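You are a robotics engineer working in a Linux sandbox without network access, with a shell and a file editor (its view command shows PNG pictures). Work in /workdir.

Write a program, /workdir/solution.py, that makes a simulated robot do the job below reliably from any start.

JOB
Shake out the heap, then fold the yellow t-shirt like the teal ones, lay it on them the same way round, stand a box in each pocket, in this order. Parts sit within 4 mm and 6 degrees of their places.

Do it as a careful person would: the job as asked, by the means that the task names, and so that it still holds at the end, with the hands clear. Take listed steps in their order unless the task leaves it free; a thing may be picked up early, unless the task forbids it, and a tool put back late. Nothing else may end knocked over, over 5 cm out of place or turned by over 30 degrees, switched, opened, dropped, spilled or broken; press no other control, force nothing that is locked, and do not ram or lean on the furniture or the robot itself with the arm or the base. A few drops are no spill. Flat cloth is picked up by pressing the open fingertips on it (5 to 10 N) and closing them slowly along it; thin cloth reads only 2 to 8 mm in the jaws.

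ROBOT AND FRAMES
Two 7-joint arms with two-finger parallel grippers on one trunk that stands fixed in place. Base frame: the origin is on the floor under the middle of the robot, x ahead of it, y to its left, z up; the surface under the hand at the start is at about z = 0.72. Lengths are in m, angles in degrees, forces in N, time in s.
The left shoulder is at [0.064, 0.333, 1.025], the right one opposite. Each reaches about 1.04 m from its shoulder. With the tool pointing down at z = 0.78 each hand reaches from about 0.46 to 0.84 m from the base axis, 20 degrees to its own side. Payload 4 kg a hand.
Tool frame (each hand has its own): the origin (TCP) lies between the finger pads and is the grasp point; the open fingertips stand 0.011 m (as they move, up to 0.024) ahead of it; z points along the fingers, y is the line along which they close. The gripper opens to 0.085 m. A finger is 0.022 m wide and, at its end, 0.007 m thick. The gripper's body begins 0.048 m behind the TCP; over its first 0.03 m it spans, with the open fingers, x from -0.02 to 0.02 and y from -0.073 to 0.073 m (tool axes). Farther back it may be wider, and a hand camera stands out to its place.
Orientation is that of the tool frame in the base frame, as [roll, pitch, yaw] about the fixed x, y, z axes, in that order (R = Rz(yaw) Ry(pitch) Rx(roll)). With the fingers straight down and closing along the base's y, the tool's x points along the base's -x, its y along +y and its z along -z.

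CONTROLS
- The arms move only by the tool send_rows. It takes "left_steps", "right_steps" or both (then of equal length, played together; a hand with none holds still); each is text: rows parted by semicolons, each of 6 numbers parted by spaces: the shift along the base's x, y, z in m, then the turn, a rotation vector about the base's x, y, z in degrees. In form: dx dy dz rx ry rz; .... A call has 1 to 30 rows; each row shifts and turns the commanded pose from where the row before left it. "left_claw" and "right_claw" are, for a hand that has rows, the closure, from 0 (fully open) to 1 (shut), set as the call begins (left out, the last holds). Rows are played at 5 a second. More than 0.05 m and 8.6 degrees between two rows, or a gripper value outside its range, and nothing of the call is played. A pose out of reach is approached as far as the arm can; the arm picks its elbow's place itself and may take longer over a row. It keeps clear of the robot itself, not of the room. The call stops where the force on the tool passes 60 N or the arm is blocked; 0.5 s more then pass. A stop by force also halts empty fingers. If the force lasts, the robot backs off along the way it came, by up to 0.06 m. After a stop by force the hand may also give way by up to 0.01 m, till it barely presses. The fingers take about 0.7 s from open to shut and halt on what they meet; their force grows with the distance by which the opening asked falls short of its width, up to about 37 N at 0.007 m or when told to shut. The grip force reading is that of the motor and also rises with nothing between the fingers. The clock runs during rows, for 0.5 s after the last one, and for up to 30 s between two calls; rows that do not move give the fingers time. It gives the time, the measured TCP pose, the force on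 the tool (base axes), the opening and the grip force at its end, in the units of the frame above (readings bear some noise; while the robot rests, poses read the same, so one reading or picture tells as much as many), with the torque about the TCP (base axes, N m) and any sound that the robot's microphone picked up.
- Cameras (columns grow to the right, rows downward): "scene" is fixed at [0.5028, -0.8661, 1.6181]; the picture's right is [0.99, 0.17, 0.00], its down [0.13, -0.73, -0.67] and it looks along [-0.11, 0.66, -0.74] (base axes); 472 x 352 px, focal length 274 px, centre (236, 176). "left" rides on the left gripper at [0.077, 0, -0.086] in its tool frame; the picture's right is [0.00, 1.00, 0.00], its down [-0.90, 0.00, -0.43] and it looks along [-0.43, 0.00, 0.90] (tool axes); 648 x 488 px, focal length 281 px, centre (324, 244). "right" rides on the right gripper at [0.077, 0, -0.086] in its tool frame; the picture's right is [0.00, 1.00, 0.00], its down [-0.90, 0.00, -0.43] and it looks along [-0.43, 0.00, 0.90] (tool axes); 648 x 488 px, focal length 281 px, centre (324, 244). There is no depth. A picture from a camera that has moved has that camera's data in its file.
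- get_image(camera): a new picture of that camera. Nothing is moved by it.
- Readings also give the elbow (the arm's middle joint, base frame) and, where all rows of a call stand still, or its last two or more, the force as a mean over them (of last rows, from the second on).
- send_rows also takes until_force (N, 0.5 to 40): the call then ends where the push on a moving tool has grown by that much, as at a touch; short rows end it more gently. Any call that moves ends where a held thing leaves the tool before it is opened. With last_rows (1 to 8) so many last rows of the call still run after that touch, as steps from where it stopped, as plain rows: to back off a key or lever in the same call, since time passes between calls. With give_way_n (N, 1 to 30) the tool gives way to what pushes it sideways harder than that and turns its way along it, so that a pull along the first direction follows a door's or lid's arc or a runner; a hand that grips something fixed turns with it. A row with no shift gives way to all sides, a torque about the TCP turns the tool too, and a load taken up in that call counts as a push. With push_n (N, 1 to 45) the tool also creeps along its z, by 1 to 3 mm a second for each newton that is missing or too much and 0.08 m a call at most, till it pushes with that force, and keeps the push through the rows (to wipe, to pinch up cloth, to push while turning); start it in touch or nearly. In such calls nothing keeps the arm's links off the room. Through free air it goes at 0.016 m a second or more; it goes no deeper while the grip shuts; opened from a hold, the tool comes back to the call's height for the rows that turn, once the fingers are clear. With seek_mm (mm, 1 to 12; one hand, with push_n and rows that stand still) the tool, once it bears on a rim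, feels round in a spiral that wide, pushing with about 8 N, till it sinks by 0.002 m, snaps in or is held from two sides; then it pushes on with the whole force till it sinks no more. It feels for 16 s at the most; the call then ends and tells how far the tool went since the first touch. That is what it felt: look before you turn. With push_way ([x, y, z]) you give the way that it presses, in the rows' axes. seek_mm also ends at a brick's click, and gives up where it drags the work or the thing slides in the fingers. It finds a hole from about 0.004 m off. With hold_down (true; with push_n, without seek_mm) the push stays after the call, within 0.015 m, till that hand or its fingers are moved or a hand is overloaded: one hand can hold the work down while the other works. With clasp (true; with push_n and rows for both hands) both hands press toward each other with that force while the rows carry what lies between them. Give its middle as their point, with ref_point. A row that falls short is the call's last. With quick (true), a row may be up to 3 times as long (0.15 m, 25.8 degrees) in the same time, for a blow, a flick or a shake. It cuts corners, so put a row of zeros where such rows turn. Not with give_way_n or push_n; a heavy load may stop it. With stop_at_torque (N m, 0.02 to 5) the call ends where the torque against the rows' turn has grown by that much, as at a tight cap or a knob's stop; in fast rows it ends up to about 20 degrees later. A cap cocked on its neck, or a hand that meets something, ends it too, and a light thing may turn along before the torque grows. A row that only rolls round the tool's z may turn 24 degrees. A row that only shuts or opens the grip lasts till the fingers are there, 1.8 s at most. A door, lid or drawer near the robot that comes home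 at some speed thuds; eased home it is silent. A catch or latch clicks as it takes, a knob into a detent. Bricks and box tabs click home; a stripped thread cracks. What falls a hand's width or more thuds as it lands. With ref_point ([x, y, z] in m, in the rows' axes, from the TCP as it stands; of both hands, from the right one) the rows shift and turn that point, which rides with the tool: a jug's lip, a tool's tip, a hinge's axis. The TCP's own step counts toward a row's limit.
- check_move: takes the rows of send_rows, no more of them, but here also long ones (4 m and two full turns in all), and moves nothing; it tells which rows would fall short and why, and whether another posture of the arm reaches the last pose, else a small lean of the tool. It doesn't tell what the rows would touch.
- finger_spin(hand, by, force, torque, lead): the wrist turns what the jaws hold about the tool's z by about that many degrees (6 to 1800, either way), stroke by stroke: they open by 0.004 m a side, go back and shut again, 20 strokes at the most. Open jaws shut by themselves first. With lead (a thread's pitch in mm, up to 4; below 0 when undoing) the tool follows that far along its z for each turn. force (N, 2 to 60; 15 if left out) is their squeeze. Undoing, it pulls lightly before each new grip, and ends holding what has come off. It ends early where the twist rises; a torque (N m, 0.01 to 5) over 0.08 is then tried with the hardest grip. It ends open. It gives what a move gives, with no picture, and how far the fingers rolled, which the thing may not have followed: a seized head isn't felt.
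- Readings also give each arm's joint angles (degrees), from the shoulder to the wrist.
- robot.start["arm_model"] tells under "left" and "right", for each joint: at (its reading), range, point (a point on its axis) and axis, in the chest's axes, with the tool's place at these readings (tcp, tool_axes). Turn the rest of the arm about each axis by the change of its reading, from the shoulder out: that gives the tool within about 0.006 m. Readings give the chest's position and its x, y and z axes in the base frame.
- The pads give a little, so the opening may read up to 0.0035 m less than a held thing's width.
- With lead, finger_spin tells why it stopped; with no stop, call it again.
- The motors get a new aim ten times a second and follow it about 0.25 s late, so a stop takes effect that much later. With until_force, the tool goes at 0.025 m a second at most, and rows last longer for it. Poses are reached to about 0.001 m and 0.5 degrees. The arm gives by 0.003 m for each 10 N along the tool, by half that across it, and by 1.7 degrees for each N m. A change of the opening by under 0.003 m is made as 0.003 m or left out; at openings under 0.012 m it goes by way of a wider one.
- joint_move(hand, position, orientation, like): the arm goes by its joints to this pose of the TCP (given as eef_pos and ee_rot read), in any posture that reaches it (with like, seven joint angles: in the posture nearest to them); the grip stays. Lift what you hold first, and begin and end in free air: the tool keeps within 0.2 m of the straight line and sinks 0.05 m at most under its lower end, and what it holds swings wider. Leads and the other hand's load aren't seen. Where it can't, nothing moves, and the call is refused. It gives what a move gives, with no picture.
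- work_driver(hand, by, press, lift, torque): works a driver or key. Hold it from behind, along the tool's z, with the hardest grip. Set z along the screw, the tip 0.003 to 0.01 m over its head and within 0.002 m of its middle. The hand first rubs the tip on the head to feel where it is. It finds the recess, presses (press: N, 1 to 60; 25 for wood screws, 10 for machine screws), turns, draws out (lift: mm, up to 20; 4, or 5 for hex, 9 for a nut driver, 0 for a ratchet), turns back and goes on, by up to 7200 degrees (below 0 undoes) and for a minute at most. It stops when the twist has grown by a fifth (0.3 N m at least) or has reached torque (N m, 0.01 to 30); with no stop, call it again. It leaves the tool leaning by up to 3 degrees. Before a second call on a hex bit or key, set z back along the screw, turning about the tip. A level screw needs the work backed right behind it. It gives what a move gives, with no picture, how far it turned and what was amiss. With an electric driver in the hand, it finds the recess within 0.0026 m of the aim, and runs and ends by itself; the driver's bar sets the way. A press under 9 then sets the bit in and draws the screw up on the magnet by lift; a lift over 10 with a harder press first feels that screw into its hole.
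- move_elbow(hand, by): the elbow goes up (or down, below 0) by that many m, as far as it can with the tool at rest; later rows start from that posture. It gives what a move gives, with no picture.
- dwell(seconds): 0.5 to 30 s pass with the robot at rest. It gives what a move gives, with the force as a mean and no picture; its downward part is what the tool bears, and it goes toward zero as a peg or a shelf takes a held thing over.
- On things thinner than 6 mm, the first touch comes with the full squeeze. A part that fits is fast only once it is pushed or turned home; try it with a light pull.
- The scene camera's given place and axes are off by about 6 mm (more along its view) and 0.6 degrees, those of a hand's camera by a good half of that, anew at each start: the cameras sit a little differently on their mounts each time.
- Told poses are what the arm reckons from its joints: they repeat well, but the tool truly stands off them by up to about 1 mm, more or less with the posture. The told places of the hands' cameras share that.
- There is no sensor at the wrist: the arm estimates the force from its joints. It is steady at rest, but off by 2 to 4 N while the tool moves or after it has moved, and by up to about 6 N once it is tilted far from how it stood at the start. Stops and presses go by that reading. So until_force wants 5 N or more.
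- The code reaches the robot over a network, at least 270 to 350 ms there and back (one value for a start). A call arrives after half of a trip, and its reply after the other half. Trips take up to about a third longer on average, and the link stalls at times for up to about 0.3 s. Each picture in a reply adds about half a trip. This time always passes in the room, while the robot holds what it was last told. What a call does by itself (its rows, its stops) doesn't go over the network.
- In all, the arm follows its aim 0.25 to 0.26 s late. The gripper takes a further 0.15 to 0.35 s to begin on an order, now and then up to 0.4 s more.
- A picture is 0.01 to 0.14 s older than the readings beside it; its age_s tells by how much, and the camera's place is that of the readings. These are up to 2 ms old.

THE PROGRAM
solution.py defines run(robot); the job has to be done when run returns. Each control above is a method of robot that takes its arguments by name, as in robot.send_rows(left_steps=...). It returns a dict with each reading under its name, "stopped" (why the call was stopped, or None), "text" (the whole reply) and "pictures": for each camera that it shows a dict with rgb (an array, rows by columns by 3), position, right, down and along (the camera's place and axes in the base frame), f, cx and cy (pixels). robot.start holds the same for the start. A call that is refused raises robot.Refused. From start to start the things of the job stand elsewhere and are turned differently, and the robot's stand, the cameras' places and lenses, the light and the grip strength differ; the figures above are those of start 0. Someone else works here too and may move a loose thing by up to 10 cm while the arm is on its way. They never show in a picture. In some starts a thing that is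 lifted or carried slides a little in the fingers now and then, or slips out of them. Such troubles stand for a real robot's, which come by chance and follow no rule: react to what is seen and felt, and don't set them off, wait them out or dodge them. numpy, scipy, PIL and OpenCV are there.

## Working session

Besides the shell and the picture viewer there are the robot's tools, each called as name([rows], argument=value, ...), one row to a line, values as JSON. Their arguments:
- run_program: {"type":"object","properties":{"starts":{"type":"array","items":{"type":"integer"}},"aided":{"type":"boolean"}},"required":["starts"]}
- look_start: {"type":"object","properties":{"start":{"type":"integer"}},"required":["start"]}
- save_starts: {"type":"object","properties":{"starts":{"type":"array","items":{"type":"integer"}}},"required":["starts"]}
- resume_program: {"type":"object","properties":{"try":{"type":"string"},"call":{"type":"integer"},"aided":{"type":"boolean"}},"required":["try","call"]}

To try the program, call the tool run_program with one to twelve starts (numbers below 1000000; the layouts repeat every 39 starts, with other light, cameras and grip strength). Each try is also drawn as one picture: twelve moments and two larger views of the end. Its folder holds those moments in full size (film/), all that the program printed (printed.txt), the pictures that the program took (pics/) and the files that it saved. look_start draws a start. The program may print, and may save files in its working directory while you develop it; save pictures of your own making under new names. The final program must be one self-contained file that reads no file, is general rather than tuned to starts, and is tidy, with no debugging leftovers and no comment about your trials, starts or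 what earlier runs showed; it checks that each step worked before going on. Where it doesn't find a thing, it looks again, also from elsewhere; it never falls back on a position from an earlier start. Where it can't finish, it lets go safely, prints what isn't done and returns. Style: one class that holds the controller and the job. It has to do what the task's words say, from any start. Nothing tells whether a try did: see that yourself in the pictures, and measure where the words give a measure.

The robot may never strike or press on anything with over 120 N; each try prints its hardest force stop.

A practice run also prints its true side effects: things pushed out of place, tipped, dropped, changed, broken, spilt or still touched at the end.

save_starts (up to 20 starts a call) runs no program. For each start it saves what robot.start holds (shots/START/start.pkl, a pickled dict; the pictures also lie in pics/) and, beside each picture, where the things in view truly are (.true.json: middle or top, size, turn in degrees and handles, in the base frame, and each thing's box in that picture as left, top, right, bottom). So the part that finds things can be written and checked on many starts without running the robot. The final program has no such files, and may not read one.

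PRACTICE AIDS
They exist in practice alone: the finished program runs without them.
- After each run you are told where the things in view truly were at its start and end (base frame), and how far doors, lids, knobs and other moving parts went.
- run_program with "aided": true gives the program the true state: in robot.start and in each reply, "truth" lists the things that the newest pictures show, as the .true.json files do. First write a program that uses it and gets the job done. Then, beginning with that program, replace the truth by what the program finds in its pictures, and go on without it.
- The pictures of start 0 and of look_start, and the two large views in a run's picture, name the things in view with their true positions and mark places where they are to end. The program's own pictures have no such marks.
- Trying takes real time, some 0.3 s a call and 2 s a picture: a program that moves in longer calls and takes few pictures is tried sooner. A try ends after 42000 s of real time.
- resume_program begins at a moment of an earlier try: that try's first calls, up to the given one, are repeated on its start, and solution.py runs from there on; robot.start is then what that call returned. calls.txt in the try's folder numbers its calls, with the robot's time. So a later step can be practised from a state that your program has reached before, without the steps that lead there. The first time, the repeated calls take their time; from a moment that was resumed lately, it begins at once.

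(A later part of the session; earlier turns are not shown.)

```bash
cd /workdir; cat dev/src/b_cloth.py
```

```text
    # ------------------------------------------------------------------ looking about

    def look(self, target, offset, yaw=180, hand="right"):
        """A picture of the target by a hand's camera, from about that offset and at about that yaw.
        No two looks are from quite the same place, so that glare never hides a thing for long."""
        offset = offset + np.r_[self.chance.uniform(-0.02, 0.02, 2), 0]
        grids = np.meshgrid(np.arange(30, 331, 15.0), np.arange(-45, 46, 5.0), np.arange(-60, 46, 5.0), [0, 0.04, 0.08, 0.14])
        *angles, drawn = (g.ravel() for g in grids)
        angles = np.transpose(angles)
        axes = self.frame(angles)
        camera = target + offset + drawn[:, None] * self.unit(self.at(SHOULDER[hand] + 0.45 * X - target, 0) + 1e-6)
        ray = ((target - camera)[:, None] @ axes)[:, 0]
        down, across = np.degrees(np.arctan2(ray[:, :2], ray[:, 2:])).T
        tcp = camera - axes @ CAMERA
        cost = (10 * self.strain(hand, tcp, axes) + abs(down + 8) + 0.4 * abs(across) + 300 * drawn
                + 0.15 * abs(angles[:, 0] - yaw) + 0.2 * np.hypot(angles[:, 1], angles[:, 2])
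                + 0.3 * self.rearing(hand, tcp, axes) + self.crowding(hand, tcp, axes, self.pose(OTHER[hand])))
        self.stand({hand: np.c_[tcp, angles][np.argmin(cost)]})
        return self.picture(hand)

    def find_pile(self, near, distance):
        """Finds the teal pile's middle, and the way that its collars point, away from the print."""
        for shift in (0 * X, 0.12 * X, -0.1 * X, 0.22 * Y, -0.22 * Y):
            self.stand({"right": self.view_pose("right", near + shift, distance, 6)})
            pile = self.patch(self.picture("right"), self.is_teal, self.at(near, PILE_TOP - 0.008), half=0.7, least=0.02)
            if pile and pile.whole:
                badge = pile.points[pile.colour[:, 0] > pile.colour[:, 1]]
                pile = self.rectangle(pile, pile.centre - badge.mean(0) if len(badge) > 30 else X)
                self.pile, self.collar = self.at(pile.origin, PILE_TOP), pile.up
                self.note(f"pile {self.pile.round(3)} {self.azimuth(pile.up):.1f} {pile.length:.3f} {pile.width:.3f}")
                return
        raise self.Failed("the teal pile is not to be seen")

    def survey(self):
        """Finds the pile, and from it the clear table on its left where the shirt is worked."""
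        ahead = np.array([0.54, SHOULDER["right"][1], TABLE])
        self.swing_to("left", self.view_pose("left", ahead * [1, -1, 1], 0.6))
        self.swing_to("right", self.view_pose("right", ahead, 0.6, 6))
        self.find_pile(ahead, 0.6)
        front = self.pile[0] - 0.255
        self.near = float(np.clip(0.31, front + 0.005, front + 0.04))
        self.area = np.array([self.near + 0.22, np.clip(0.15, self.pile[1] + 0.4, self.pile[1] + 0.45), TABLE])

    def parked(self, hand):
        if hand == "right":
            return self.view_pose(hand, self.pile, 0.42, 6)
        place = np.array([0.42, self.area[1] + 0.42, 1.05])
        return self.plan(hand, [(place, -Z)], self.azimuth(place - SHOULDER[hand]) + 90)[0]

    def make_way(self):
        """Takes the right arm to where the left one can reach over the tray."""
        self.stand({"right": self.view_pose("right", self.pile - [0.06, 0.32, 0], 0.42, 6)})

    def see_shirt(self, level=0.003, near=None):
        """The shirt from above, with its edges taken to lie at that level over the table.
        Looks where it should be, then round about, and centres it."""
        spots = [self.area + shift for shift in (0 * X, 0.15 * X + 0.25 * Y, -0.1 * X + 0.25 * Y, -0.45 * Y)]
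        if near is not None:
            spots.insert(0, self.at(near, TABLE))
        for _ in range(8):
            spot = spots.pop(0)
            hand = "left" if spot[1] > self.pile[1] + 0.2 else "right"
            self.stand({hand: self.view_pose(hand, spot, 0.58), OTHER[hand]: self.parked(OTHER[hand])})
            shirt = self.patch(self.picture(hand), self.is_yellow, spot + level * Z, half=0.7)
            if shirt and shirt.whole and np.linalg.norm(shirt.centre - spot) < 0.16:
                return shirt
            if shirt:
                spots.insert(0, self.at(shirt.centre, TABLE))
            if not spots:
                break
        raise self.Failed("the yellow shirt is not to be seen")

    # ------------------------------------------------------------------ handling cloth

    def pinch(self, plans, inward, opening=0.035, level=TABLE, thickness=0):
        """Presses the open fingertips on the cloth at each plan's first pose and shuts them, and again
        farther in where they catch nothing, or less than the thickness of all its layers.
        Over the tray, where the cloth may lie at any height, the hand feels its way down."""
        hands = list(plans)
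        for attempt in range(3):
            poses, openings = {}, dict.fromkeys(hands, opening)
            for h in hands:
                poses[h] = plans[h][0] + np.r_[0.006 * attempt * inward[h], 0, 0, 0]
                poses[h][2] = level + 0.0015 - 0.0008 * attempt + self.finger_drop(self.frame(poses[h][3:]), opening)
            if attempt:
                self.jaws(openings)
            if min(abs(pose[1] - self.pile[1]) for pose in poses.values()) < 0.14:
                self.go({h: [self.raised(poses[h], 0.11)] for h in hands}, openings)
                self.move({h: [poses[h]] for h in hands}, step=0.005, until_force=7)
            else:
                above = {h: np.clip((self.pose(h) - poses[h])[2], 0.02, 0.08) for h in hands}
                self.go({h: [self.raised(poses[h], z) for z in (above[h], 0.01, 0.003, 0)] for h in hands}, openings)
            self.note("press")
            self.jaws(dict.fromkeys(hands, 0))
            self.move({h: [self.shifted(h, 0.012 * Z)] for h in hands}, rest=1)
            self.note("pinched")
            hands = [h for h in hands if not self.holds(h) or attempt == 0 and self.gap(h) < thickness]
            if not hands:
                return
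        raise self.Failed("the fingers did not catch the cloth")

    def holds(self, hand):
        return 0.0011 < self.gap(hand) < 0.028

    def carry(self, ways, **options):
        self.go(ways, **options)
        if not all(self.holds(h) for h in ways):
            raise self.Failed("the cloth slipped from the fingers")

    def release(self, strokes, rise=0.004, clear=0.12):
        """Opens, strokes each edge down the given way, and rises."""
        self.jaws(dict.fromkeys(strokes, 0.03))
        self.go({h: [self.eased(h, stroke + z * Z) for z in (rise, clear / 2, clear)] for h, stroke in strokes.items()},
                step=0.03)

    def shake(self, hands):
        """Flicks what hangs from the hands up and down, and lets it come to rest."""
        rows = np.outer([1, 0, -1, 0] * 2 + [0] * 3, FLICK)
        if self.send(dict.fromkeys(hands, rows), quick=True) or not all(self.holds(h) for h in hands):
            raise self.Failed("the cloth slipped from the fingers")

    def stretch(self):
        """Draws the hands apart till the cloth between them is taut."""
        self.move({h: [self.shifted(h, 0.03 * SIDE[h] * Y)] for h in HANDS}, step=0.005, until_force=5)
        self.note("stretch")
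        self.carry({h: [self.shifted(h, -0.003 * SIDE[h] * Y)] for h in HANDS})

    def hang_and_drag(self, tip):
        """Lifts the shirt by one tip with the left hand, shakes it, and draws it out leftward along the table."""
        grasp = self.at(tip.place + 0.022 * tip.inward, TABLE)
        line = [(-0.23, 1.23), (-0.20, 1.15), (0.15, 0.80), (0.225, TABLE + 0.015)]
        points = [(grasp, -Z), (self.at(0.75 * grasp + 0.25 * self.area, 1.05), -Z), (self.at(self.area - 0.04 * X, 1.33), -Z)]
        points += [(self.at(self.area + y * Y, z), -Z) for y, z in line]
        plan = self.plan("left", points, self.azimuth(tip.inward) + 90, slack=45)
        if grasp[1] < self.pile[1] + 0.2:
            self.make_way()
        self.pinch({"left": plan}, {"left": tip.inward})
        self.carry({"left": [plan[1], plan[2] - FLICK]})
        self.shake(["left"])
        self.shaken = True
        self.carry({"left": plan[3:]}, step=0.04)
        self.release({"left": 0.01 * Y})

    def hang(self, grasps, height):
        """Lifts the shirt by two (place, inward) grasps at the table's near side, stretches it and shakes it."""
        grasps = dict(zip(HANDS, sorted(grasps, key=lambda grasp: -grasp[0][1])))
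        left, right = (grasps[h][0] for h in HANDS)
        span = np.linalg.norm(left - right) - 0.01
        turn = np.clip(90 - self.azimuth(left - right), -60, 60)
        line = [((left + right)[0] / 4 + self.near / 2, 0.65 * height), (self.near - 0.02 + FLICK[0], height + FLICK[2])]
        plans = {}
        for h in HANDS:
            points = [(np.array([x, self.area[1] + SIDE[h] * span / 2, TABLE + z]), -Z, turn) for x, z in line]
            plans[h] = self.plan(h, [(self.at(grasps[h][0], TABLE), -Z)] + points, -turn, slack=30, camera=SIDE[h] * Y)
        self.pinch(plans, {h: grasps[h][1] for h in HANDS})
        self.carry({h: [plans[h][1], plans[h][2] - FLICK] for h in HANDS})
        self.stretch()
        self.shake(HANDS)
        self.note("hanging")

    def lay(self, line, step=0.04):
        """Takes both hands along a line of (x from the near side, height over the table)."""
        self.carry({h: [self.fit(h, np.array([self.near + x, self.fingertips(h)[1], TABLE + z]), -Z, self.pose(h)[3])[0]
                        for x, z in line] for h in HANDS}, step=step)

    # ------------------------------------------------------------------ shaking out

    def best_tip(self, shirt, hem, face_up, last):
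        """The tip to lift the shirt by: the hem's corner on the wearer's left if that can be told. Else, of the
        first heap, a far corner that sticks out, and later one that has hung lowest and so is a single layer."""
        def merit(tip):
            beyond_reach = 0.01 * max(self.fit("left", self.at(tip.place, TABLE), -Z, 180)[1] - 45, 0)
            if hem:
                return tip.place @ ((-hem.across if face_up else hem.across) - hem.up) - beyond_reach
            sharp = 0.0004 * (80 - max(tip.angle, 80))
            if self.shaken:
                return sharp - tip.place @ (Y if last == "drag" else X) + self.chance.uniform(0, 0.05) - beyond_reach
            return sharp + np.linalg.norm(tip.place - shirt.centre) + 0.12 * tip.place[0]

        return max(self.tips(shirt), key=merit)

    def tips(self, shirt):
        sharp = self.corners(shirt)
        return sharp if len(sharp) > 1 else self.corners(shirt, bluntest=179)

    def lay_by_ends(self, shirt, way):
        """Hangs the shirt by its outermost tip one way and by the tip opposite that, which should be the
        sleeves, and lays it down away from the robot. The hands back up as they land, so that the collar,
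        which hangs over, comes to lie outward."""
        tips = self.tips(shirt)
        first = max(tips, key=lambda t: t.place @ way)
        second = max(tips, key=lambda t: np.linalg.norm(t.place - first.place) - 0.27 * way[1] * t.place[0])
        self.hang([(t.place + 0.02 * t.inward, t.inward) for t in (first, second)], 0.40)
        self.lay([(-0.06, 0.33), (0.17, 0.11), (0.24, 0.09)])
        self.lay([(0.24, 0.085), (0.235, 0.06), (0.205, 0.012), (0.25, 0.012)], step=0.025)
        self.release(dict.fromkeys(HANDS, 0 * X))

    def lay_by_hem(self, hem):
        """Hangs the shirt by the hem's corners, so that any tuck falls out, and lays it down toward the robot."""
        inward = [self.unit(self.unit(hem.origin - end) + hem.up) for end in hem.ends]
        self.hang([(end + 0.026 * way, way) for end, way in zip(hem.ends, inward)], 0.47)
        self.lay([(0.37, 0.47), (0.4, 0.42), (0.1, 0.06), (0.035, 0.012)])
        self.release(dict.fromkeys(HANDS, -0.025 * X))

    def flat_frame(self, shirt, hem, neck):
        """The shirt's frame if its body lies open and square from the hem to the collar, else None."""
        up = self.unit(neck.origin - hem.origin) if neck else hem.up
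        frame = SimpleNamespace(origin=hem.origin, up=up, across=np.cross(Z, up))
        lack = max(BODY_LENGTH + np.interp(abs(u), *NECK_LINE.T) - self.end(shirt, frame, 1, u, 0.005)
                   for u in np.linspace(-0.12, 0.12, 9))
        self.note(f"flat lack={lack:.3f} bent={up @ hem.across:.3f}")
        square = hem.missing < 0.02 and hem.skew < 0.1 and abs(up @ hem.across) < 0.07
        return frame if square and lack < 0.018 and self.body_cover(shirt, hem) > 0.94 else None

    def shake_out(self):
        """Works the shirt till it lies flat on its face, collar away. Returns it, and its frame."""
        done = ["", ""]
        for _ in range(self.v.get("turns", 24)):
            shirt = self.see_shirt()
            hem = self.find_hem(shirt)
            neck = self.find_neck(shirt) if hem else None
            is_open = hem and self.body_cover(shirt, hem) > 0.88
            face_up = is_open and self.print_share(shirt, hem, 0.15, 0.35) > 0.02
            promising = self.shaken and hem and hem.up[0] > 0.8 and not face_up
            drawn_out = done[-1] == "drag" and np.ptp(shirt.outline[:, 1]) > 0.38
            self.note(f"state {done[2:]} area={shirt.area:.3f} up={face_up} " + (f"neck={neck.rough:.4f} " if neck else "") + (f"miss={hem.missing:.3f} skew={hem.skew:.2f} cover={self.body_cover(shirt, hem):.3f} reach={self.local(shirt.outline, hem)[0].min():.3f} {self.local(shirt.outline, hem)[0].max():.3f}" if hem else ""))
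            try:
                if promising and is_open and (frame := self.flat_frame(shirt, hem, neck)):
                    return shirt, frame
                if promising and done[-2:] != ["hem", "hem"]:
                    done.append("hem")
                    self.lay_by_hem(hem)
                elif drawn_out or done[-2:] == ["drag", "ends"] and not hem and shirt.area > 0.06:
                    done.append("ends")
                    self.lay_by_ends(shirt, Y if done[-2] == "drag" else -X)
                else:
                    done.append("drag")
                    self.hang_and_drag(self.best_tip(shirt, hem, face_up, done[-2]))
            except self.Failed as trouble:
                print(trouble)
                self.let_go()
                done.append("failed")
        raise self.Failed("the shirt would not lie flat")

    def let_go(self):
        """Lowers whatever cloth is still held onto the clear table, opens and rises."""
        holding = [h for h in HANDS if self.holds(h)]
        empty = [h for h in HANDS if h not in holding]
        if empty:
            self.move({h: [self.eased(h, 0.05 * Z), self.parked(h)] for h in empty})
        if holding:
            middle = np.mean([self.fingertips(h) for h in holding], axis=0)
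            if middle[2] > TABLE + 0.08:
                shift = self.at(self.area - middle, 0)
                self.move({h: [self.eased(h, shift), self.eased(h, shift + (TABLE + 0.08 - middle[2]) * Z)]
                           for h in holding})
            self.jaws(dict.fromkeys(holding, 0.04))
            self.move({h: [self.eased(h, 0.12 * Z)] for h in holding})

    # ------------------------------------------------------------------ folding

    def arc(self, grasp, landing, height, lean, side_lean=0 * X):
        """Fingertip points that turn a flap over from grasp to landing."""
        back = self.unit(self.at(grasp - landing, 0))
        points = []
        for share in np.linspace(0, 1, 9):
            place = grasp + (landing - grasp) * (1 - np.cos(np.pi * share)) / 2 + height * np.sin(np.pi * share) * Z
            points.append((place, self.unit(self.slant(back, lean * share) + side_lean)))
        return points

    def edge(self, shirt, frame, side, v, band=0.012):
        """How far the outline reaches to one side at the height v."""
        us, vs = self.local(shirt.outline, frame)
        there = abs(vs - v) < band
        if not there.any():
            raise self.Failed("the shirt is not where it was")
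        return (side * us[there]).max()

    def end(self, shirt, frame, sign, u, band=0.012):
        """The height v to which the outline reaches toward the collar (sign 1) or the other way (-1), at u."""
        return sign * self.edge(shirt, SimpleNamespace(origin=frame.origin, up=frame.across, across=frame.up), sign, u, band)

    def middle(self, shirt, frame, v):
        return (self.edge(shirt, frame, 1, v) - self.edge(shirt, frame, -1, v)) / 2

    def profile(self, shirt, frame):
        us, vs = self.local(shirt.outline, frame)
        ticks = np.arange(vs.min() + 0.02, vs.max() - 0.01, 0.045)
        self.note(f"v {vs.min():.3f} {vs.max():.3f} u+ {[int(1000 * self.edge(shirt, frame, 1, v)) for v in ticks]} u- {[int(1000 * self.edge(shirt, frame, -1, v)) for v in ticks]}")

    def fold_side(self, shirt, frame, side):
        """Turns one side over by its hem corner and its sleeve. Returns the shirt as it then lies, and its
        frame taken anew from the crease."""
        outward = side * frame.across
        us, vs = self.local(shirt.outline, frame)
        sleeve = min(vs[np.argmax(side * us + 0.35 * vs - 9 * (vs < 0.22))] - 0.008, 0.35)
        arcs = []
        for v, line, lands in ((sleeve, FOLD_LINE + 0.002, 0.018 - 0.002 * side), (0.028, FOLD_LINE + 0.007, 0.012)):
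            u = self.edge(shirt, frame, side, v, 0.004) - 0.014
            base = self.at(frame.origin + v * frame.up, TABLE)
            arcs.append(self.arc(base + u * outward, base + (2 * line - u + 0.012) * outward + lands * Z,
                                 0.75 * (u - line), 45))
        far, near = HANDS[::side]
        plans = {}
        for h, points in ((far, arcs[0]), (near, arcs[1])) * 2:
            plans[h] = self.plan(h, points, self.azimuth(outward), 60, camera=X, flip=True, rivals=plans.get(OTHER[h]))
        self.go({far: [self.eased(far, 0.2 * Z, plans[far][0])] * 2,
                 near: [self.eased(near, shift, plans[near][0]) for shift in (0.07 * Z - 0.16 * outward, 0.02 * Z)]})
        self.pinch(plans, dict.fromkeys(HANDS, -outward))
        self.carry({h: plan[1:] for h, plan in plans.items()})
        self.release(dict.fromkeys(HANDS, -0.025 * outward), clear=0.05)
        self.go({far: [self.eased(far, 0.2 * (Z + side * Y))]})
        shirt = self.see_shirt(0.008, frame.origin + 0.21 * frame.up)
        self.profile(shirt, frame)
        crease = self.fit_line(np.array([frame.origin + v * frame.up + self.edge(shirt, frame, side, v) * outward
                                         for v in np.arange(0.03, 0.38, 0.03)]))
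        if crease.rough > 0.012 or abs((crease.middle - frame.origin) @ outward - FOLD_LINE) > 0.035:
            raise self.Failed("the side did not fold straight")
        across = np.cross(Z, crease.way)
        frame = SimpleNamespace(origin=crease.middle - side * FOLD_LINE * across, up=crease.way, across=across)
        frame.origin += self.end(shirt, frame, -1, 0, 0.03) * frame.up
        return shirt, frame

    def fold_half(self, shirt, frame):
        """Turns the collar end over onto the hem, a little short of it, so that the hem bears the collar."""
        short, low, stroke, rise, smooth = self.v["half"]
        plans = {}
        for h in HANDS:
            u, hem_u = (self.middle(shirt, frame, v) + out * SIDE[h] for v, out in ((0.34, 0.068), (0.04, 0.072)))
            grasp = frame.origin + u * frame.across + (self.end(shirt, frame, 1, u, 0.003) - 0.014) * frame.up
            landing = frame.origin + hem_u * frame.across + (0.0315 + short) * frame.up
            points = self.arc(self.at(grasp, TABLE), self.at(landing, TABLE + low), 0.125, 20, -0.12 * SIDE[h] * Y)
            plans[h] = self.plan(h, points, self.azimuth(frame.up), slack=45, camera=SIDE[h] * Y, flip=True)
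        self.pinch(plans, dict.fromkeys(HANDS, -frame.up), level=TABLE + 0.001)
        self.carry({h: plan[1:] for h, plan in plans.items()})
        self.note("half")
        self.release(dict.fromkeys(HANDS, -stroke * frame.up), rise=rise)
        shirt = self.see_shirt(0.013, frame.origin + 0.11 * frame.up)
        self.profile(shirt, frame)
        if smooth:
            self.smooth_collar(frame.origin + self.middle(shirt, frame, 0.06) * frame.across, -frame.up, smooth)
            shirt = self.see_shirt(0.013, shirt.centre)
        return self.packet(shirt, -frame.up, slack=0.003)

    def smooth_collar(self, edge, outward, height):
        """Strokes a collar that has curled back out over the edge of the folded shirt."""
        hand = "left" if edge[1] > 0 else "right"
        line = ((-0.06, 0.08), (-0.06, 0.012), (-0.03, 0.003), (0.035, 0), (0.045, 0.08))
        points = [(self.at(edge + x * outward, TABLE + height + z), -Z) for x, z in line]
        self.stand({OTHER[hand]: self.parked(OTHER[hand])})
        self.go({hand: self.plan(hand, points, self.azimuth(outward) + 90)}, {hand: 0.06}, step=0.025)

    def rectangle(self, patch, up):
        """The smallest rectangle round a patch, as a frame at its middle that points about the way of up."""
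        middle, sizes, angle = cv2.minAreaRect(patch.outline[:, :2].astype(np.float32))
        quarters = round((self.azimuth(up) - angle) / 90)
        up = self.way(angle + 90 * quarters)
        return SimpleNamespace(origin=self.at(middle, patch.centre[2]), up=up, across=np.cross(Z, up),
                               length=sizes[quarters % 2], width=sizes[1 - quarters % 2], filled=patch.area / np.prod(sizes))

    def packet(self, shirt, up, slack=0):
        """The frame of the folded shirt. It has to be square and of the pile's size, give or take some slack,
        with its print on top and in the middle, and the collar spread out above that."""
        packet = self.rectangle(shirt, up)
        badge = self.find_badge(shirt, packet)
        if badge is None:
            raise self.Failed("the shirt's front does not lie smooth on top")
        packet.crease, packet.shoulders = self.end(shirt, packet, -1, badge[0], 0.03), badge[1] + BADGE_TO_SHOULDER
        packet.hem = packet.crease + BADGE_TO_HEM - (badge[1] - packet.crease)
        room = min(self.end(shirt, packet, 1, badge[0] + u) for u in (0.05, -0.05)) - packet.shoulders
        self.note(f"packet {packet.origin.round(3)} {self.azimuth(packet.up):.0f} L={packet.length:.3f} W={packet.width:.3f} filled={packet.filled:.2f} u={badge[0]:.3f} d={badge[1] - packet.crease:.3f} room={room:.3f}")
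        if abs([packet.length, packet.width] - FOLDED).max() > 0.018 + slack or packet.filled < 0.9 - 3 * slack:
            raise self.Failed("the folded shirt is not square and of the pile's size")
        if abs(badge[0]) > 0.018 + slack or not -0.008 - slack < room < 0.04:
            raise self.Failed("the collar does not lie as it should")
        return packet

    # ------------------------------------------------------------------ laying the shirt on the pile

    def turn_round(self, packet):
        """Presses the open fingertips on the folded shirt and turns it on the table till it lies as the
        teal ones do, where both hands reach it well."""
        turn = self.wrap(self.azimuth(self.collar) - self.azimuth(packet.up))
        start = self.at(packet.origin, TABLE)
        end = np.array([self.near + 0.13, np.clip(0, self.pile[1] + 0.33, self.area[1]), TABLE])
        hand = "left" if start[1] > 0 else "right"
        options = []
        for way in (turn, turn - 360 * np.sign(turn)):
            for yaw in range(0, 360, 15):
                poses = [np.r_[start + (end - start) * share, yaw + way * share, 0, 0] for share in np.linspace(0, 1, 7)]
                poses = np.array([self.unwound(hand, pose) for pose in poses])
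                roll = self.posture(hand, poses[:, :3], self.frame(poses[:, 3:]))[2]
                options.append((abs(way) + abs(roll).max() + 999 * (abs(np.diff(poses[:, 3])).max() > 90), poses))
        poses = min(options, key=lambda option: option[0])[1]
        poses[:, 2] += self.finger_drop(self.frame(poses[0, 3:]), MAX_OPENING) + 0.005
        self.stand({OTHER[hand]: self.parked(OTHER[hand]), hand: self.raised(poses[0], 0.1)})
        self.go({hand: [self.raised(poses[0], 0.025), poses[0]]}, step=0.02)
        self.note(f"spin {self.now[hand + '_wrist_force']}")
        self.go({hand: poses[1:]})
        self.go({hand: [self.eased(hand, 0.12 * Z)]})
        return self.see_shirt(0.013, end)

    def lay_on_pile(self, shirt):
        """Lifts the folded shirt by both shoulders, all layers together, and lays it out over the pile
        from its crease. The fingers lean outward as they land, so that the edge is not tucked under."""
        packet = self.packet(shirt, self.collar, slack=0.005)
        self.find_pile(self.pile, 0.42)
        low, lean, extra, stroke, rise = self.v["lay"]
        turn = self.wrap(self.azimuth(self.collar) - self.azimuth(packet.up))
        if abs(turn) > 30:
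            raise self.Failed("the shirt did not turn round")
        middle = self.middle(shirt, packet, 0.04)
        edges = {h: min(self.end(shirt, packet, 1, middle + 0.067 * SIDE[h], 0.006), packet.hem + 0.003) for h in HANDS}
        opening = max(max(edges.values()) - packet.shoulders, 0.008) + 0.04
        plans = {}
        for h in HANDS:
            u, splay = 0.067 * SIDE[h], -0.12 * SIDE[h] * Y
            v = edges[h] + 0.002 - opening / 2
            hang = v - opening / 2 - packet.crease
            grasp = self.at(packet.origin + (middle + u) * packet.across + v * packet.up, TABLE)
            foot = self.pile - packet.length / 2 * self.collar + (u - 0.002) * np.cross(Z, self.collar)
            points = [(grasp, splay - Z), (grasp - 0.3 * hang * packet.up + 0.6 * hang * Z, splay - Z),
                      (self.at(grasp - 0.6 * hang * packet.up, PILE_TOP + hang + 0.06), splay - Z)]
            end = hang + extra
            for x, z, share in ((0, hang + 0.06, 0), (0, hang + 0.012, 0), (0.5 * hang, 0.78 * hang, 0.5),
                                (end - 0.012, 0.052, 1), (end - 0.012, 0.028, 1), (end - 0.006, low, 1), (end, low, 1)):
                points.append((foot + x * self.collar + z * Z, splay + self.slant(self.collar, lean * share), turn))
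            plans[h] = self.plan(h, points, self.azimuth(packet.up), slack=30, camera=SIDE[h] * Y)
        self.pinch(plans, dict.fromkeys(HANDS, -packet.up), opening, level=TABLE + 0.002, thickness=0.0045)
        self.carry({h: plans[h][1:4] for h in HANDS}, step=0.035, rest=4)
        self.carry({h: plans[h][4:7] for h in HANDS}, step=0.025)
        self.carry({h: plans[h][7:] for h in HANDS}, step=0.015)
        self.note("laid")
        self.peek()
        self.release(dict.fromkeys(HANDS, stroke * self.collar), rise=rise)
        self.peek()
        self.peek("right")

    def check_pile(self, slack):
        """The shirt has to lie neatly folded on the teal ones, edge over edge and the same way round."""
        self.stand({h: self.parked(h) for h in HANDS})
        picture = self.picture("right")
        shirt = self.patch(picture, self.is_yellow, self.pile + 0.013 * Z, half=0.4)
        if shirt is None or self.patch(picture, self.is_teal, self.pile, half=0.3):
            raise self.Failed("the shirt does not cover the pile")
        us, vs = self.local(shirt.outline, SimpleNamespace(origin=self.pile, up=self.collar, across=np.cross(Z, self.collar)))
        off = np.array([vs.max(), -vs.min(), us.max(), -us.min()]) - np.repeat(FOLDED, 2) / 2
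        self.note(f"on pile {(off * 1e3).round()}")
        self.show()
        turn = self.wrap(self.azimuth(self.packet(shirt, self.collar, slack).up) - self.azimuth(self.collar))
        if abs(off).max() > 0.016 + slack or abs(turn) > 1500 * slack:
            raise self.Failed("the shirt does not lie square on the pile")

    def fold_and_lay(self):
        """Shakes the shirt out, folds it and lays it on the pile. Begins again if that comes out untidy."""
        for _ in range(self.v.get("rounds", 5)):
            shirt, frame = self.shake_out()
            try:
                self.profile(shirt, frame)
                for side in (1, -1):
                    shirt, frame = self.fold_side(shirt, frame, side)
                self.lay_on_pile(self.turn_round(self.fold_half(shirt, frame)))
                self.check_pile(slack=0.005)
                return
            except self.Failed as trouble:
                print(trouble)
                self.let_go()
        raise self.Failed("the shirt could not be folded and laid neatly")

    def show(self):
        self.go({"left": [self.fit("left", self.pile + [0, 0.24, 0.06], self.slant(-Y, 63), 90)[0]]})
        self.picture("left")
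        self.go({"left": [self.parked("left")]})
```

```bash
cd /workdir; cat dev/src/d_boxes.py
```

```text
    # ------------------------------------------------------------------ looking at pockets and boxes

    def calibrate(self, hand, block, spread, views):
        """Finds how a camera sits on its hand, from differently turned pictures of the block, whose
        place is known to within spread. Returns the block's place, or None if the pictures do not fit."""
        middle = block[:3] + self.upright(block[3]) @ BLOCK_MIDDLE
        pictures = [self.look(middle, np.array(offset), yaw, hand) for *offset, yaw in views]
        change, share = self.fit_edges(
            pictures, "brightness", lambda c, p: self.rim_edges(self.remounted(p, c[4:]), block + c[:4]),
            np.r_[spread, spread, spread / 5, 200 * spread, MOUNT_SPREAD], (14, 10, 6, 4, 2, 2))
        self.note(f"calib {hand} {(block + change[:4]).round(4)} {change[4:].round(4).tolist()} {share:.2f}")
        if share < 0.6:
            return None
        self.mount[hand] += change[4:]
        return block + change[:4]

    def calibrate_cameras(self):
        """Finds the block of pockets, which lies before the pile, and sets both hand cameras right by it."""
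        near = self.at(self.pile - 0.19 * self.collar, POCKET_RIM)
        for height in (0.32, 0.38, 0.44, 0.35):
            block = self.find_block(self.look(near, height * Z), near, self.azimuth(self.collar) - 90)
            if block is not None:
                block = self.calibrate("right", block, 0.005, RIGHT_VIEWS)
            if block is not None:
                break
        else:
            raise self.Failed("the pockets are not to be seen")
        self.block = self.first_block = block
        self.make_way()
        for _ in range(2):
            if self.calibrate("left", block, 0.0005, LEFT_VIEWS) is not None:
                break
        self.stand({"left": self.parked("left")})

    def see_pockets(self):
        """Checks the block's place. Returns the pictures, and which pockets hold a box as they should."""
        for _ in range(3):
            pictures = [self.look(self.pockets(self.block).mean(0), np.array([0.02, y, 0.27])) for y in (0.07, -0.07)]
            block, share = self.refit_block(pictures, self.block, 0.002, (5, 3, 2))
            self.note(f"pockets {(block - self.block).round(4)} {share:.2f}")
            if share > 0.5:
                self.block, self.collar = block, self.way(block[3] + 90)
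                self.pile = self.at(block[:3] + 0.22 * self.collar, PILE_TOP)
                return pictures, np.array([self.sits(pictures, k) for k in range(len(POCKETS))])
            block = self.find_block(self.look(self.block[:3], 0.4 * Z), self.block, self.block[3])
            if block is not None:
                self.block = self.refit_block(pictures, block, 0.005, (8, 5, 3))[0]
        raise self.Failed("the pockets are not to be seen")

    def seat(self, block, pocket, turn=0):
        """The pose of a box that stands in a pocket."""
        return SimpleNamespace(centre=self.pockets(block)[pocket] + BOX[2] / 2 * Z, axes=self.upright(block[3] + turn),
                               pocket=pocket, turn=turn, cost=3 * pocket)

    def sits(self, pictures, pocket):
        """Whether a box stands upright on the pocket's floor."""
        seat = self.seat(self.block, pocket)
        if not self.orange(pictures, seat.centre + np.outer([0, 0.01, 0.02], Z)).any():
            return False
        box = self.refit_box(pictures, seat, [0.002] * 3 + [0.5] * 3)
        off, turn = self.mismatch(box, seat)
        self.note(f"sits {pocket} [{off * 1e3:.1f}] {turn:.1f} {box.share:.2f}")
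        return box.share > 0.75 and off < 0.007 and turn < 8

    @staticmethod
    def mismatch(box, other):
        """How far the tops of two boxes are apart, and by how much one is turned against the other."""
        apart = box.centre - other.centre + (box.axes - other.axes)[:, 2] * BOX[2] / 2
        return np.linalg.norm(apart), np.degrees(Rotation.from_matrix(other.axes.T @ box.axes).magnitude())

    def ground(self, seated):
        """Points 2 mm apart on the table, the tray, the pile and the boxes that are in their pockets."""
        points = self.pile - [0.35, 0.55, 0] + 0.002 * np.stack([*np.mgrid[:360, :520], np.zeros((360, 520))], -1)
        axes, heights = self.upright(self.block[3]), np.full(points.shape[:2], TABLE)
        things = [(self.at(self.block, 0) + 0.163 * axes[:, 1], (0.25, 0.39), POCKET_RIM), (self.pile, (0.21, 0.25), PILE_TOP + 0.04)]
        things += [(floor, BOX[:2], SEATED_TOP) for floor in self.pockets(self.block)[seated]]
        for middle, size, top in things:
            heights[(abs((points - middle) @ axes[:, :2]) < np.array(size) / 2).all(-1)] = top
        points[..., 2] = heights
        return points

    def loose(self, pictures, ground):
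        """Where on the ground loose boxes are, and a point under each."""
        raised = ndimage.maximum_filter(ground[..., 2] == SEATED_TOP, 11)
        covered = self.orange(pictures, ground + 0.02 * Z) & ~raised
        depth, feet = ndimage.gaussian_filter(0.002 * ndimage.distance_transform_edt(covered), 2), []
        while depth.max() > 0.008:
            feet.append(ground.reshape(-1, 3)[depth.argmax()])
            depth[np.linalg.norm((ground - feet[-1])[..., :2], axis=-1) < 0.036] = 0
        return covered, feet

    def survey_boxes(self, pictures, ground):
        """Looks for loose boxes to the tray's right, and failing that on it and to its left."""
        for y in (-0.24, 0, 0.26, -0.2, -0.3, 0.04):
            more = [self.look(self.at(self.pile + [x, y, 0], TABLE), np.array([0, side, 0.46]))
                    for x, side in ((-0.14, -0.07), (0.06, -0.07), (0.06, 0.1), (-0.14, 0.1))]
            covered, feet = self.loose(pictures + more, ground)
            if feet:
                return covered, sorted(feet, key=lambda foot: (-foot[2], foot[0]))
        raise self.Failed("no box is to be seen for the empty pockets")

    def see_box(self, foot, ground):
        """The box near a point, or None, and the ground that its neighbours cover."""
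        pictures = [self.look(foot + 0.03 * Z, np.array([x, y, 0.24])) for x, y in ((-0.06, 0.08), (0.04, 0.02), (-0.03, -0.09))]
        covered, feet = self.loose(pictures, ground)
        feet = [f for f in feet if np.linalg.norm((f - foot)[:2]) < 0.035]
        return (self.find_box(pictures, feet[0]) if feet else None), covered

    # ------------------------------------------------------------------ handling boxes

    def tool_for(self, box, grasp):
        """The TCP and the tool's axes that go with a box's pose, for a grasp in the box's frame."""
        return box.centre + (box.axes @ grasp.tcp[..., None])[..., 0], box.axes @ grasp.axes

    def grasps(self):
        """All grasps near an end of a box, across its width or its depth."""
        angles = np.array([(yaw, 0, lean) for yaw in (0, 90, 180, 270) for lean in range(-174, 181, 6)], float)
        axes = self.frame(angles)
        end = np.where(abs(angles[:, 2:]) > 90, -Z, Z)
        return SimpleNamespace(tcp=end * (BOX[2] / 2 - 0.017) - 0.012 * axes[..., 2], axes=axes,
                               width=abs(axes[..., 1]) @ BOX, lean=np.minimum(abs(angles[:, 2]), 180 - abs(angles[:, 2])))

    def hand_points(self, openings):
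        """Points on the fingers, the camera and the wrist, in the tool's axes, for each opening."""
        finger = np.array([(x, s * y, z) for x in (-0.011, 0, 0.011) for s in (1, -1)
                           for y, z in ((0.002, 0.02), (0.007, 0.02), (0.008, 0), (0.012, -0.017), (0.026, -0.03))])
        body = [(x, y, -0.048) for x in (-0.02, 0.02) for y in np.linspace(-0.073, 0.073, 7)]
        body += [(0.04 - 0.05 * z) * self.way(a) + z * Z for a in range(0, 360, 45) for z in np.arange(-0.36, -0.07, 0.04)]
        body += [CAMERA + [x, y, z] for x in (-0.02, 0.02) for y in (-0.03, 0, 0.03) for z in (-0.02, 0.02)]
        return np.hstack([finger + np.sign(finger * Y) * openings[:, None, None] / 2, np.tile(body, (len(openings), 1, 1))])

    def hindrance(self, box, grasps, play, heights):
        """For each grasp of a box, a cost that is zero where the arm reaches it and the hand, its jaws
        open by that much play, touches nothing."""
        tcp, axes = self.tool_for(box, grasps)
        points = tcp[:, None] + self.hand_points(grasps.width + play) @ axes.transpose(0, 2, 1)
        depth = np.maximum(heights(points) + 0.001 - points[..., 2], 0).max(1)
        aloft = np.c_[tcp[:, :2], np.full(len(tcp), CLEAR_HEIGHT)]
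        return 1000 * depth + self.strain("right", tcp, axes) + self.strain("right", aloft, axes)

    def goals(self, seated, heights):
        """Where a box may be put: into a pocket, or else on clear table, standing or lying, to be taken anew."""
        goals = [self.seat(self.block, k, turn) for k, floor in enumerate(self.pockets(self.block)) for turn in (0, 180)
                 if not seated[k] and heights(floor) <= POCKET_RIM]
        around = np.array([r * self.way(a) for r in (0.02, 0.05, 0.07) for a in range(0, 360, 20)])
        spots = [self.at(self.pile + [x, y, 0], TABLE) for y in (-0.33, -0.39) for x in np.arange(-0.16, 0.11, 0.05)]
        spots = [spot for spot in spots if heights(spot + around).max() == TABLE]
        for spot in sorted(spots, key=lambda spot: abs(np.linalg.norm((spot - SHOULDER["right"])[:2]) - 0.47))[:3]:
            goals += [SimpleNamespace(centre=spot + abs(axes[2]) @ BOX / 2 * Z, axes=axes, pocket=None,
                                      cost=100 + 100 * (axes[2, 2] < 0.5))
                      for axes in self.resting(range(0, 360, 30))]
        return goals

    @staticmethod
    def height_map(box, covered, ground):
        """A function that gives the height of whatever lies under some points, this box aside."""
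        own = (abs((ground + 0.02 * Z - box.centre) @ box.axes) < BOX / 2 + 0.006).all(-1)
        others = ndimage.binary_opening(covered & ~own, iterations=3)
        tops = ndimage.maximum_filter(ground[..., 2] + 0.072 * others, 3)

        def heights(points):
            cells = np.clip(np.round((points - ground[0, 0])[..., :2] / 0.002).astype(int), 0, np.array(tops.shape) - 1)
            return tops[cells[..., 0], cells[..., 1]]

        return heights

    def plan_box(self, box, heights, seated):
        """The best (cost, grasp, goal) for a box."""
        grasps, options = self.grasps(), []
        taking = (30 * self.hindrance(box, grasps, 0.008, heights) + 0.4 * grasps.lean
                  + self.chance.uniform(0, 2, len(grasps.lean))
                  + np.minimum(5 * self.hindrance(box, grasps, 0.02, heights), 30))
        goals = self.goals(seated, heights)
        putting = [30 * self.hindrance(goal, grasps, 0.008, heights) for goal in goals]
        for goal, there in zip(goals, putting):
            better = [costs for other, costs in zip(goals, putting) if other.cost < goal.cost - 50]
            costs = taking + there + goal.cost + ((there + np.min(better, axis=0)).min() if better else 0)
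            for k in np.argsort(costs)[:3]:
                grasp = SimpleNamespace(tcp=grasps.tcp[k], axes=grasps.axes[k], width=grasps.width[k])
                ends = [self.unwound("right", self.aloft(self.as_pose(*self.tool_for(b, grasp)))) for b in (box, goal)]
                path = np.linspace(*ends, 7)
                cost = (costs[k] + 3 * self.strain("right", path[:, :3], self.frame(path[:, 3:])).max()
                        + 0.04 * sum(abs(end[3] - 180) for end in ends))
                options.append((cost, grasp, goal))
        return min(options, key=lambda option: option[0], default=(np.inf, None, None))

    @staticmethod
    def aloft(pose):
        return np.r_[pose[:2], CLEAR_HEIGHT, pose[3:]]

    def see_held(self, picture, grasp):
        """Corrects the grasp by how the box shows between the fingers, and returns the box."""
        pose = self.pose("right")
        axes = self.frame(pose[3:]) @ grasp.axes.T
        closing = abs(grasp.axes[:, 1])
        spread = np.r_[0.005 - 0.004 * closing, 1 + 6 * closing]
        prior = SimpleNamespace(centre=pose[:3] - axes @ grasp.tcp, axes=axes)
        box = self.refit_box([picture], prior, spread, (36, 18, 8, 4, 3), rows=410)
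        self.held(prior, box, grasp)
        if box.share < 0.4:
            raise self.Failed("the box is not held as it should be")
        grasp.tcp, grasp.axes = (pose[:3] - box.centre) @ box.axes, box.axes.T @ self.frame(pose[3:])
        return box

    def feel_down(self, pose, force=7):
        """Goes down to a pose, or till something is touched. Returns by how much it stays above it."""
        for _ in range(2):
            self.move({"right": [pose]}, step=0.005, until_force=force)
            if self.pose("right")[2] - pose[2] < 0.004 or self.now["right_wrist_force"][2] > force - 3:
                break
        return self.pose("right")[2] - pose[2]

    def take_box(self, box, grasp):
        """Looks at the box once more from just above it, grips it lightly and lifts it."""
        up = box.axes[:, np.argmax(abs(box.axes[2]))]
        back = np.r_[0.05 * up * np.sign(up[2]), 0, 0, 0]
        pose = self.as_pose(*self.tool_for(box, grasp))
        self.stand({"right": self.aloft(pose + back)})
        self.go({"right": [pose + back]}, {"right": grasp.width + 0.016}, rest=1)
        seen = self.refit_box([self.picture("right")], box, [0.002] * 3 + [1] * 3, (14, 8, 4, 3), rows=410)
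        self.note(f"hover {((seen.centre - box.centre) * 1e3).round(1)} {seen.share:.2f}")
        if seen.share < 0.45 or np.linalg.norm(seen.centre - box.centre) > 0.007:
            raise self.Failed("the box is no longer where it was")
        pose[:2] += (seen.centre - box.centre)[:2]
        self.go({"right": [pose + back / 1.6]})
        if self.feel_down(pose) > 0.005:
            raise self.Failed("something is in the fingers' way")
        self.jaws({"right": grasp.width - SQUEEZE})
        self.jaws({"right": grasp.width - SQUEEZE}, rows=2)
        self.gripping = True
        self.go({"right": [pose + back / 2]}, step=0.015, rest=1)
        self.see_held(self.picture("right"), grasp)

    def route(self, goal, grasp, heights):
        """Poses that carry the held box to above its goal: clear of all things but no higher,
        and in a curve away from the table's edge."""
        ends = self.pose("right"), self.raised(self.as_pose(*self.tool_for(goal, grasp)), HOVER)
        poses = np.linspace(*(self.unwound("right", end) for end in ends), 13)
        poses[:, 0] += np.sin(np.linspace(0, np.pi, 13)) * max(self.pile[0] - 0.17 - poses[6, 0], 0)
        box = ((np.mgrid[:3, :3, :3].reshape(3, -1).T - 1) * BOX / 2 - grasp.tcp) @ grasp.axes
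        held = np.vstack([box, self.hand_points(np.array([grasp.width]))[0]])
        points = poses[:, None, :3] + held @ self.frame(poses[:, 3:]).transpose(0, 2, 1)
        under = np.max([heights(points + 0.012 * self.way(a)) for a in range(0, 360, 60)], axis=0)
        poses[:, 2] = ndimage.maximum_filter1d(poses[:, 2] + (under + 0.016 - points[..., 2]).max(1), 3)
        return poses

    def corner_first(self, seat, grasp):
        """Poses that dip one corner of the tilted box into the pocket, slide it into the pocket's corner,
        and there set the box upright. The tray is light, so the corner is chosen to nudge it back, if at all."""
        options = []
        for corner in np.array([(1, 1, 0), (1, -1, 0), (-1, 1, 0), (-1, -1, 0)]):
            nook = seat.centre + seat.axes @ (corner * POCKET / 2) + (POCKET_DEPTH - BOX[2] / 2) * Z
            poses = []
            for inset, height, tilted in ((5, 6, 1), (5, -5, 1), (5, -5.5, 1), (1.4, -6, 1), (1.4, -6, 1),
                                          (0.9, -6, 0.6), (0.5, -6, 0.3), (0.5, -6, 0), (1, -10, 0)):
                axes = seat.axes @ Rotation.from_rotvec(tilted * np.cross(Z, corner) * [11, 8, 0], degrees=True).as_matrix()
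                centre = nook + (height * Z - inset * seat.axes @ corner) / 1000 - axes @ ((corner - Z) * BOX / 2)
                poses.append(self.as_pose(*self.tool_for(SimpleNamespace(centre=centre, axes=axes), grasp)))
            strain = self.strain("right", poses[1][:3], self.frame(poses[1][3:]))
            drift = (self.block - self.first_block)[:3] @ seat.axes @ corner
            options.append((strain + 1000 * drift - 0.5 * corner @ grasp.axes[:, 0], poses))
        return min(options, key=lambda option: option[0])[1]

    def put_box(self, goal, grasp):
        """Lines the held box up with its goal by sight, lowers it, sees that it is there, and lets go."""
        def over(height):
            return self.raised(self.as_pose(*self.tool_for(goal, grasp)), height)

        for _ in range(5):
            aim = over(HOVER)
            self.go({"right": [self.at_least(self.pose("right"), aim[2]), aim]}, step=0.02, rest=1)
            picture = self.picture("right")
            self.see_held(picture, grasp)
            if goal.pocket is None:
                if self.feel_down(over(-0.002)) < 0.009:
                    return self.free_box(grasp)
                continue
            block, share = self.refit_block([picture], self.block, 0.001, (8, 4, 3))
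            self.note(f"rim {((block - self.block) * 1e3).round(1)} {share:.2f}")
            if share < 0.3:
                raise self.Failed("the pockets are no longer where they were")
            goal = self.seat(block, goal.pocket, goal.turn)
            if self.strain("right", *self.tool_for(goal, grasp)) > 15:
                raise self.Failed("the box has turned too far in the fingers")
            if np.linalg.norm(self.wrap(over(HOVER) - aim) / [1, 1, 1, 1000, 1000, 1000]) > 0.008:
                continue
            self.go({"right": self.corner_first(goal, grasp)}, step=0.004)
            above = self.feel_down(over(0), force=12)
            box = self.refit_box([self.picture("right")], goal, [0.004] * 3 + [1] * 3, (18, 8, 4, 3), rows=410)
            off, turn = self.mismatch(box, goal)
            self.held(goal, box, grasp)
            self.note(f"above {above:.4f} off {off:.4f} turn {turn:.0f} {box.share:.2f}")
            if above < 0.008 and off < 0.009 and turn < 12 and box.share > 0.3:
                return self.free_box(grasp)
        raise self.Failed("the box would not go down into its place")

    @staticmethod
    def at_least(pose, z):
        return np.r_[pose[:2], max(pose[2], z), pose[3:]]

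    def free_box(self, grasp):
        self.jaws({"right": grasp.width + 0.01})
        self.gripping = False
        self.go({"right": [self.aloft(self.pose("right"))]}, step=0.025)

    def move_box(self, grasp, goal, box, heights):
        """Takes a box to its goal. If that fails with the box in hand, puts it back where it was."""
        try:
            self.take_box(box, grasp)
            self.go({"right": self.route(goal, grasp, heights)}, step=0.035)
            self.put_box(goal, grasp)
        except self.Failed as trouble:
            print(trouble)
            self.move({"right": [self.aloft(self.pose("right"))]}, step=0.025)
            if self.gripping and self.now["right_grip_force"] > 2:
                pose = self.as_pose(*self.tool_for(box, grasp))
                self.move({"right": [self.aloft(pose), self.raised(pose, 0.04)]}, step=0.03)
                self.feel_down(pose)
                self.free_box(grasp)
            self.gripping = False

    def is_seated(self, box):
        return any(off < 0.007 and turn < 8 for off, turn in (self.mismatch(box, self.seat(self.block, k, turn))
                                                               for k in range(len(POCKETS)) for turn in (0, 180)))

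    def fill_pockets(self):
        """Stands one box after another in the pockets, looking anew each time."""
        for _ in range(20):
            pictures, seated = self.see_pockets()
            if seated.all():
                return
            ground = self.ground(seated)
            covered, feet = self.survey_boxes(pictures, ground)
            options = [(np.inf,)]
            for foot in feet:
                box, near = self.see_box(foot, ground)
                if box and not self.is_seated(box):
                    heights = self.height_map(box, covered | near, ground)
                    options.append((*self.plan_box(box, heights, seated), box, heights))
                    self.report(box, *options[-1][:3])
                    if options[-1][0] < 100:
                        break
            cost, *plan = min(options, key=lambda option: option[0])
            if cost < 600:
                self.move_box(*plan)
        raise self.Failed("not every pocket holds a box")

    # ------------------------------------------------------------------ the job

    def work(self):
        """Does the steps in their order, and makes sure that the shirt still lies as it should at the end."""
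        left_to_do = "the shirt and the boxes"
        try:
            self.survey()
            self.calibrate_cameras()
            self.fold_and_lay()
            left_to_do = "the boxes"
            self.fill_pockets()
            left_to_do = "the shirt, which did not stay as it was laid"
            self.check_pile(slack=0.012)
            print("done")
        except (self.Failed, self.robot.Refused) as trouble:
            print(f"not done: {left_to_do} ({trouble})")
            if self.pile is not None:
                self.let_go()
                self.stand({h: self.parked(h) for h in HANDS})
```

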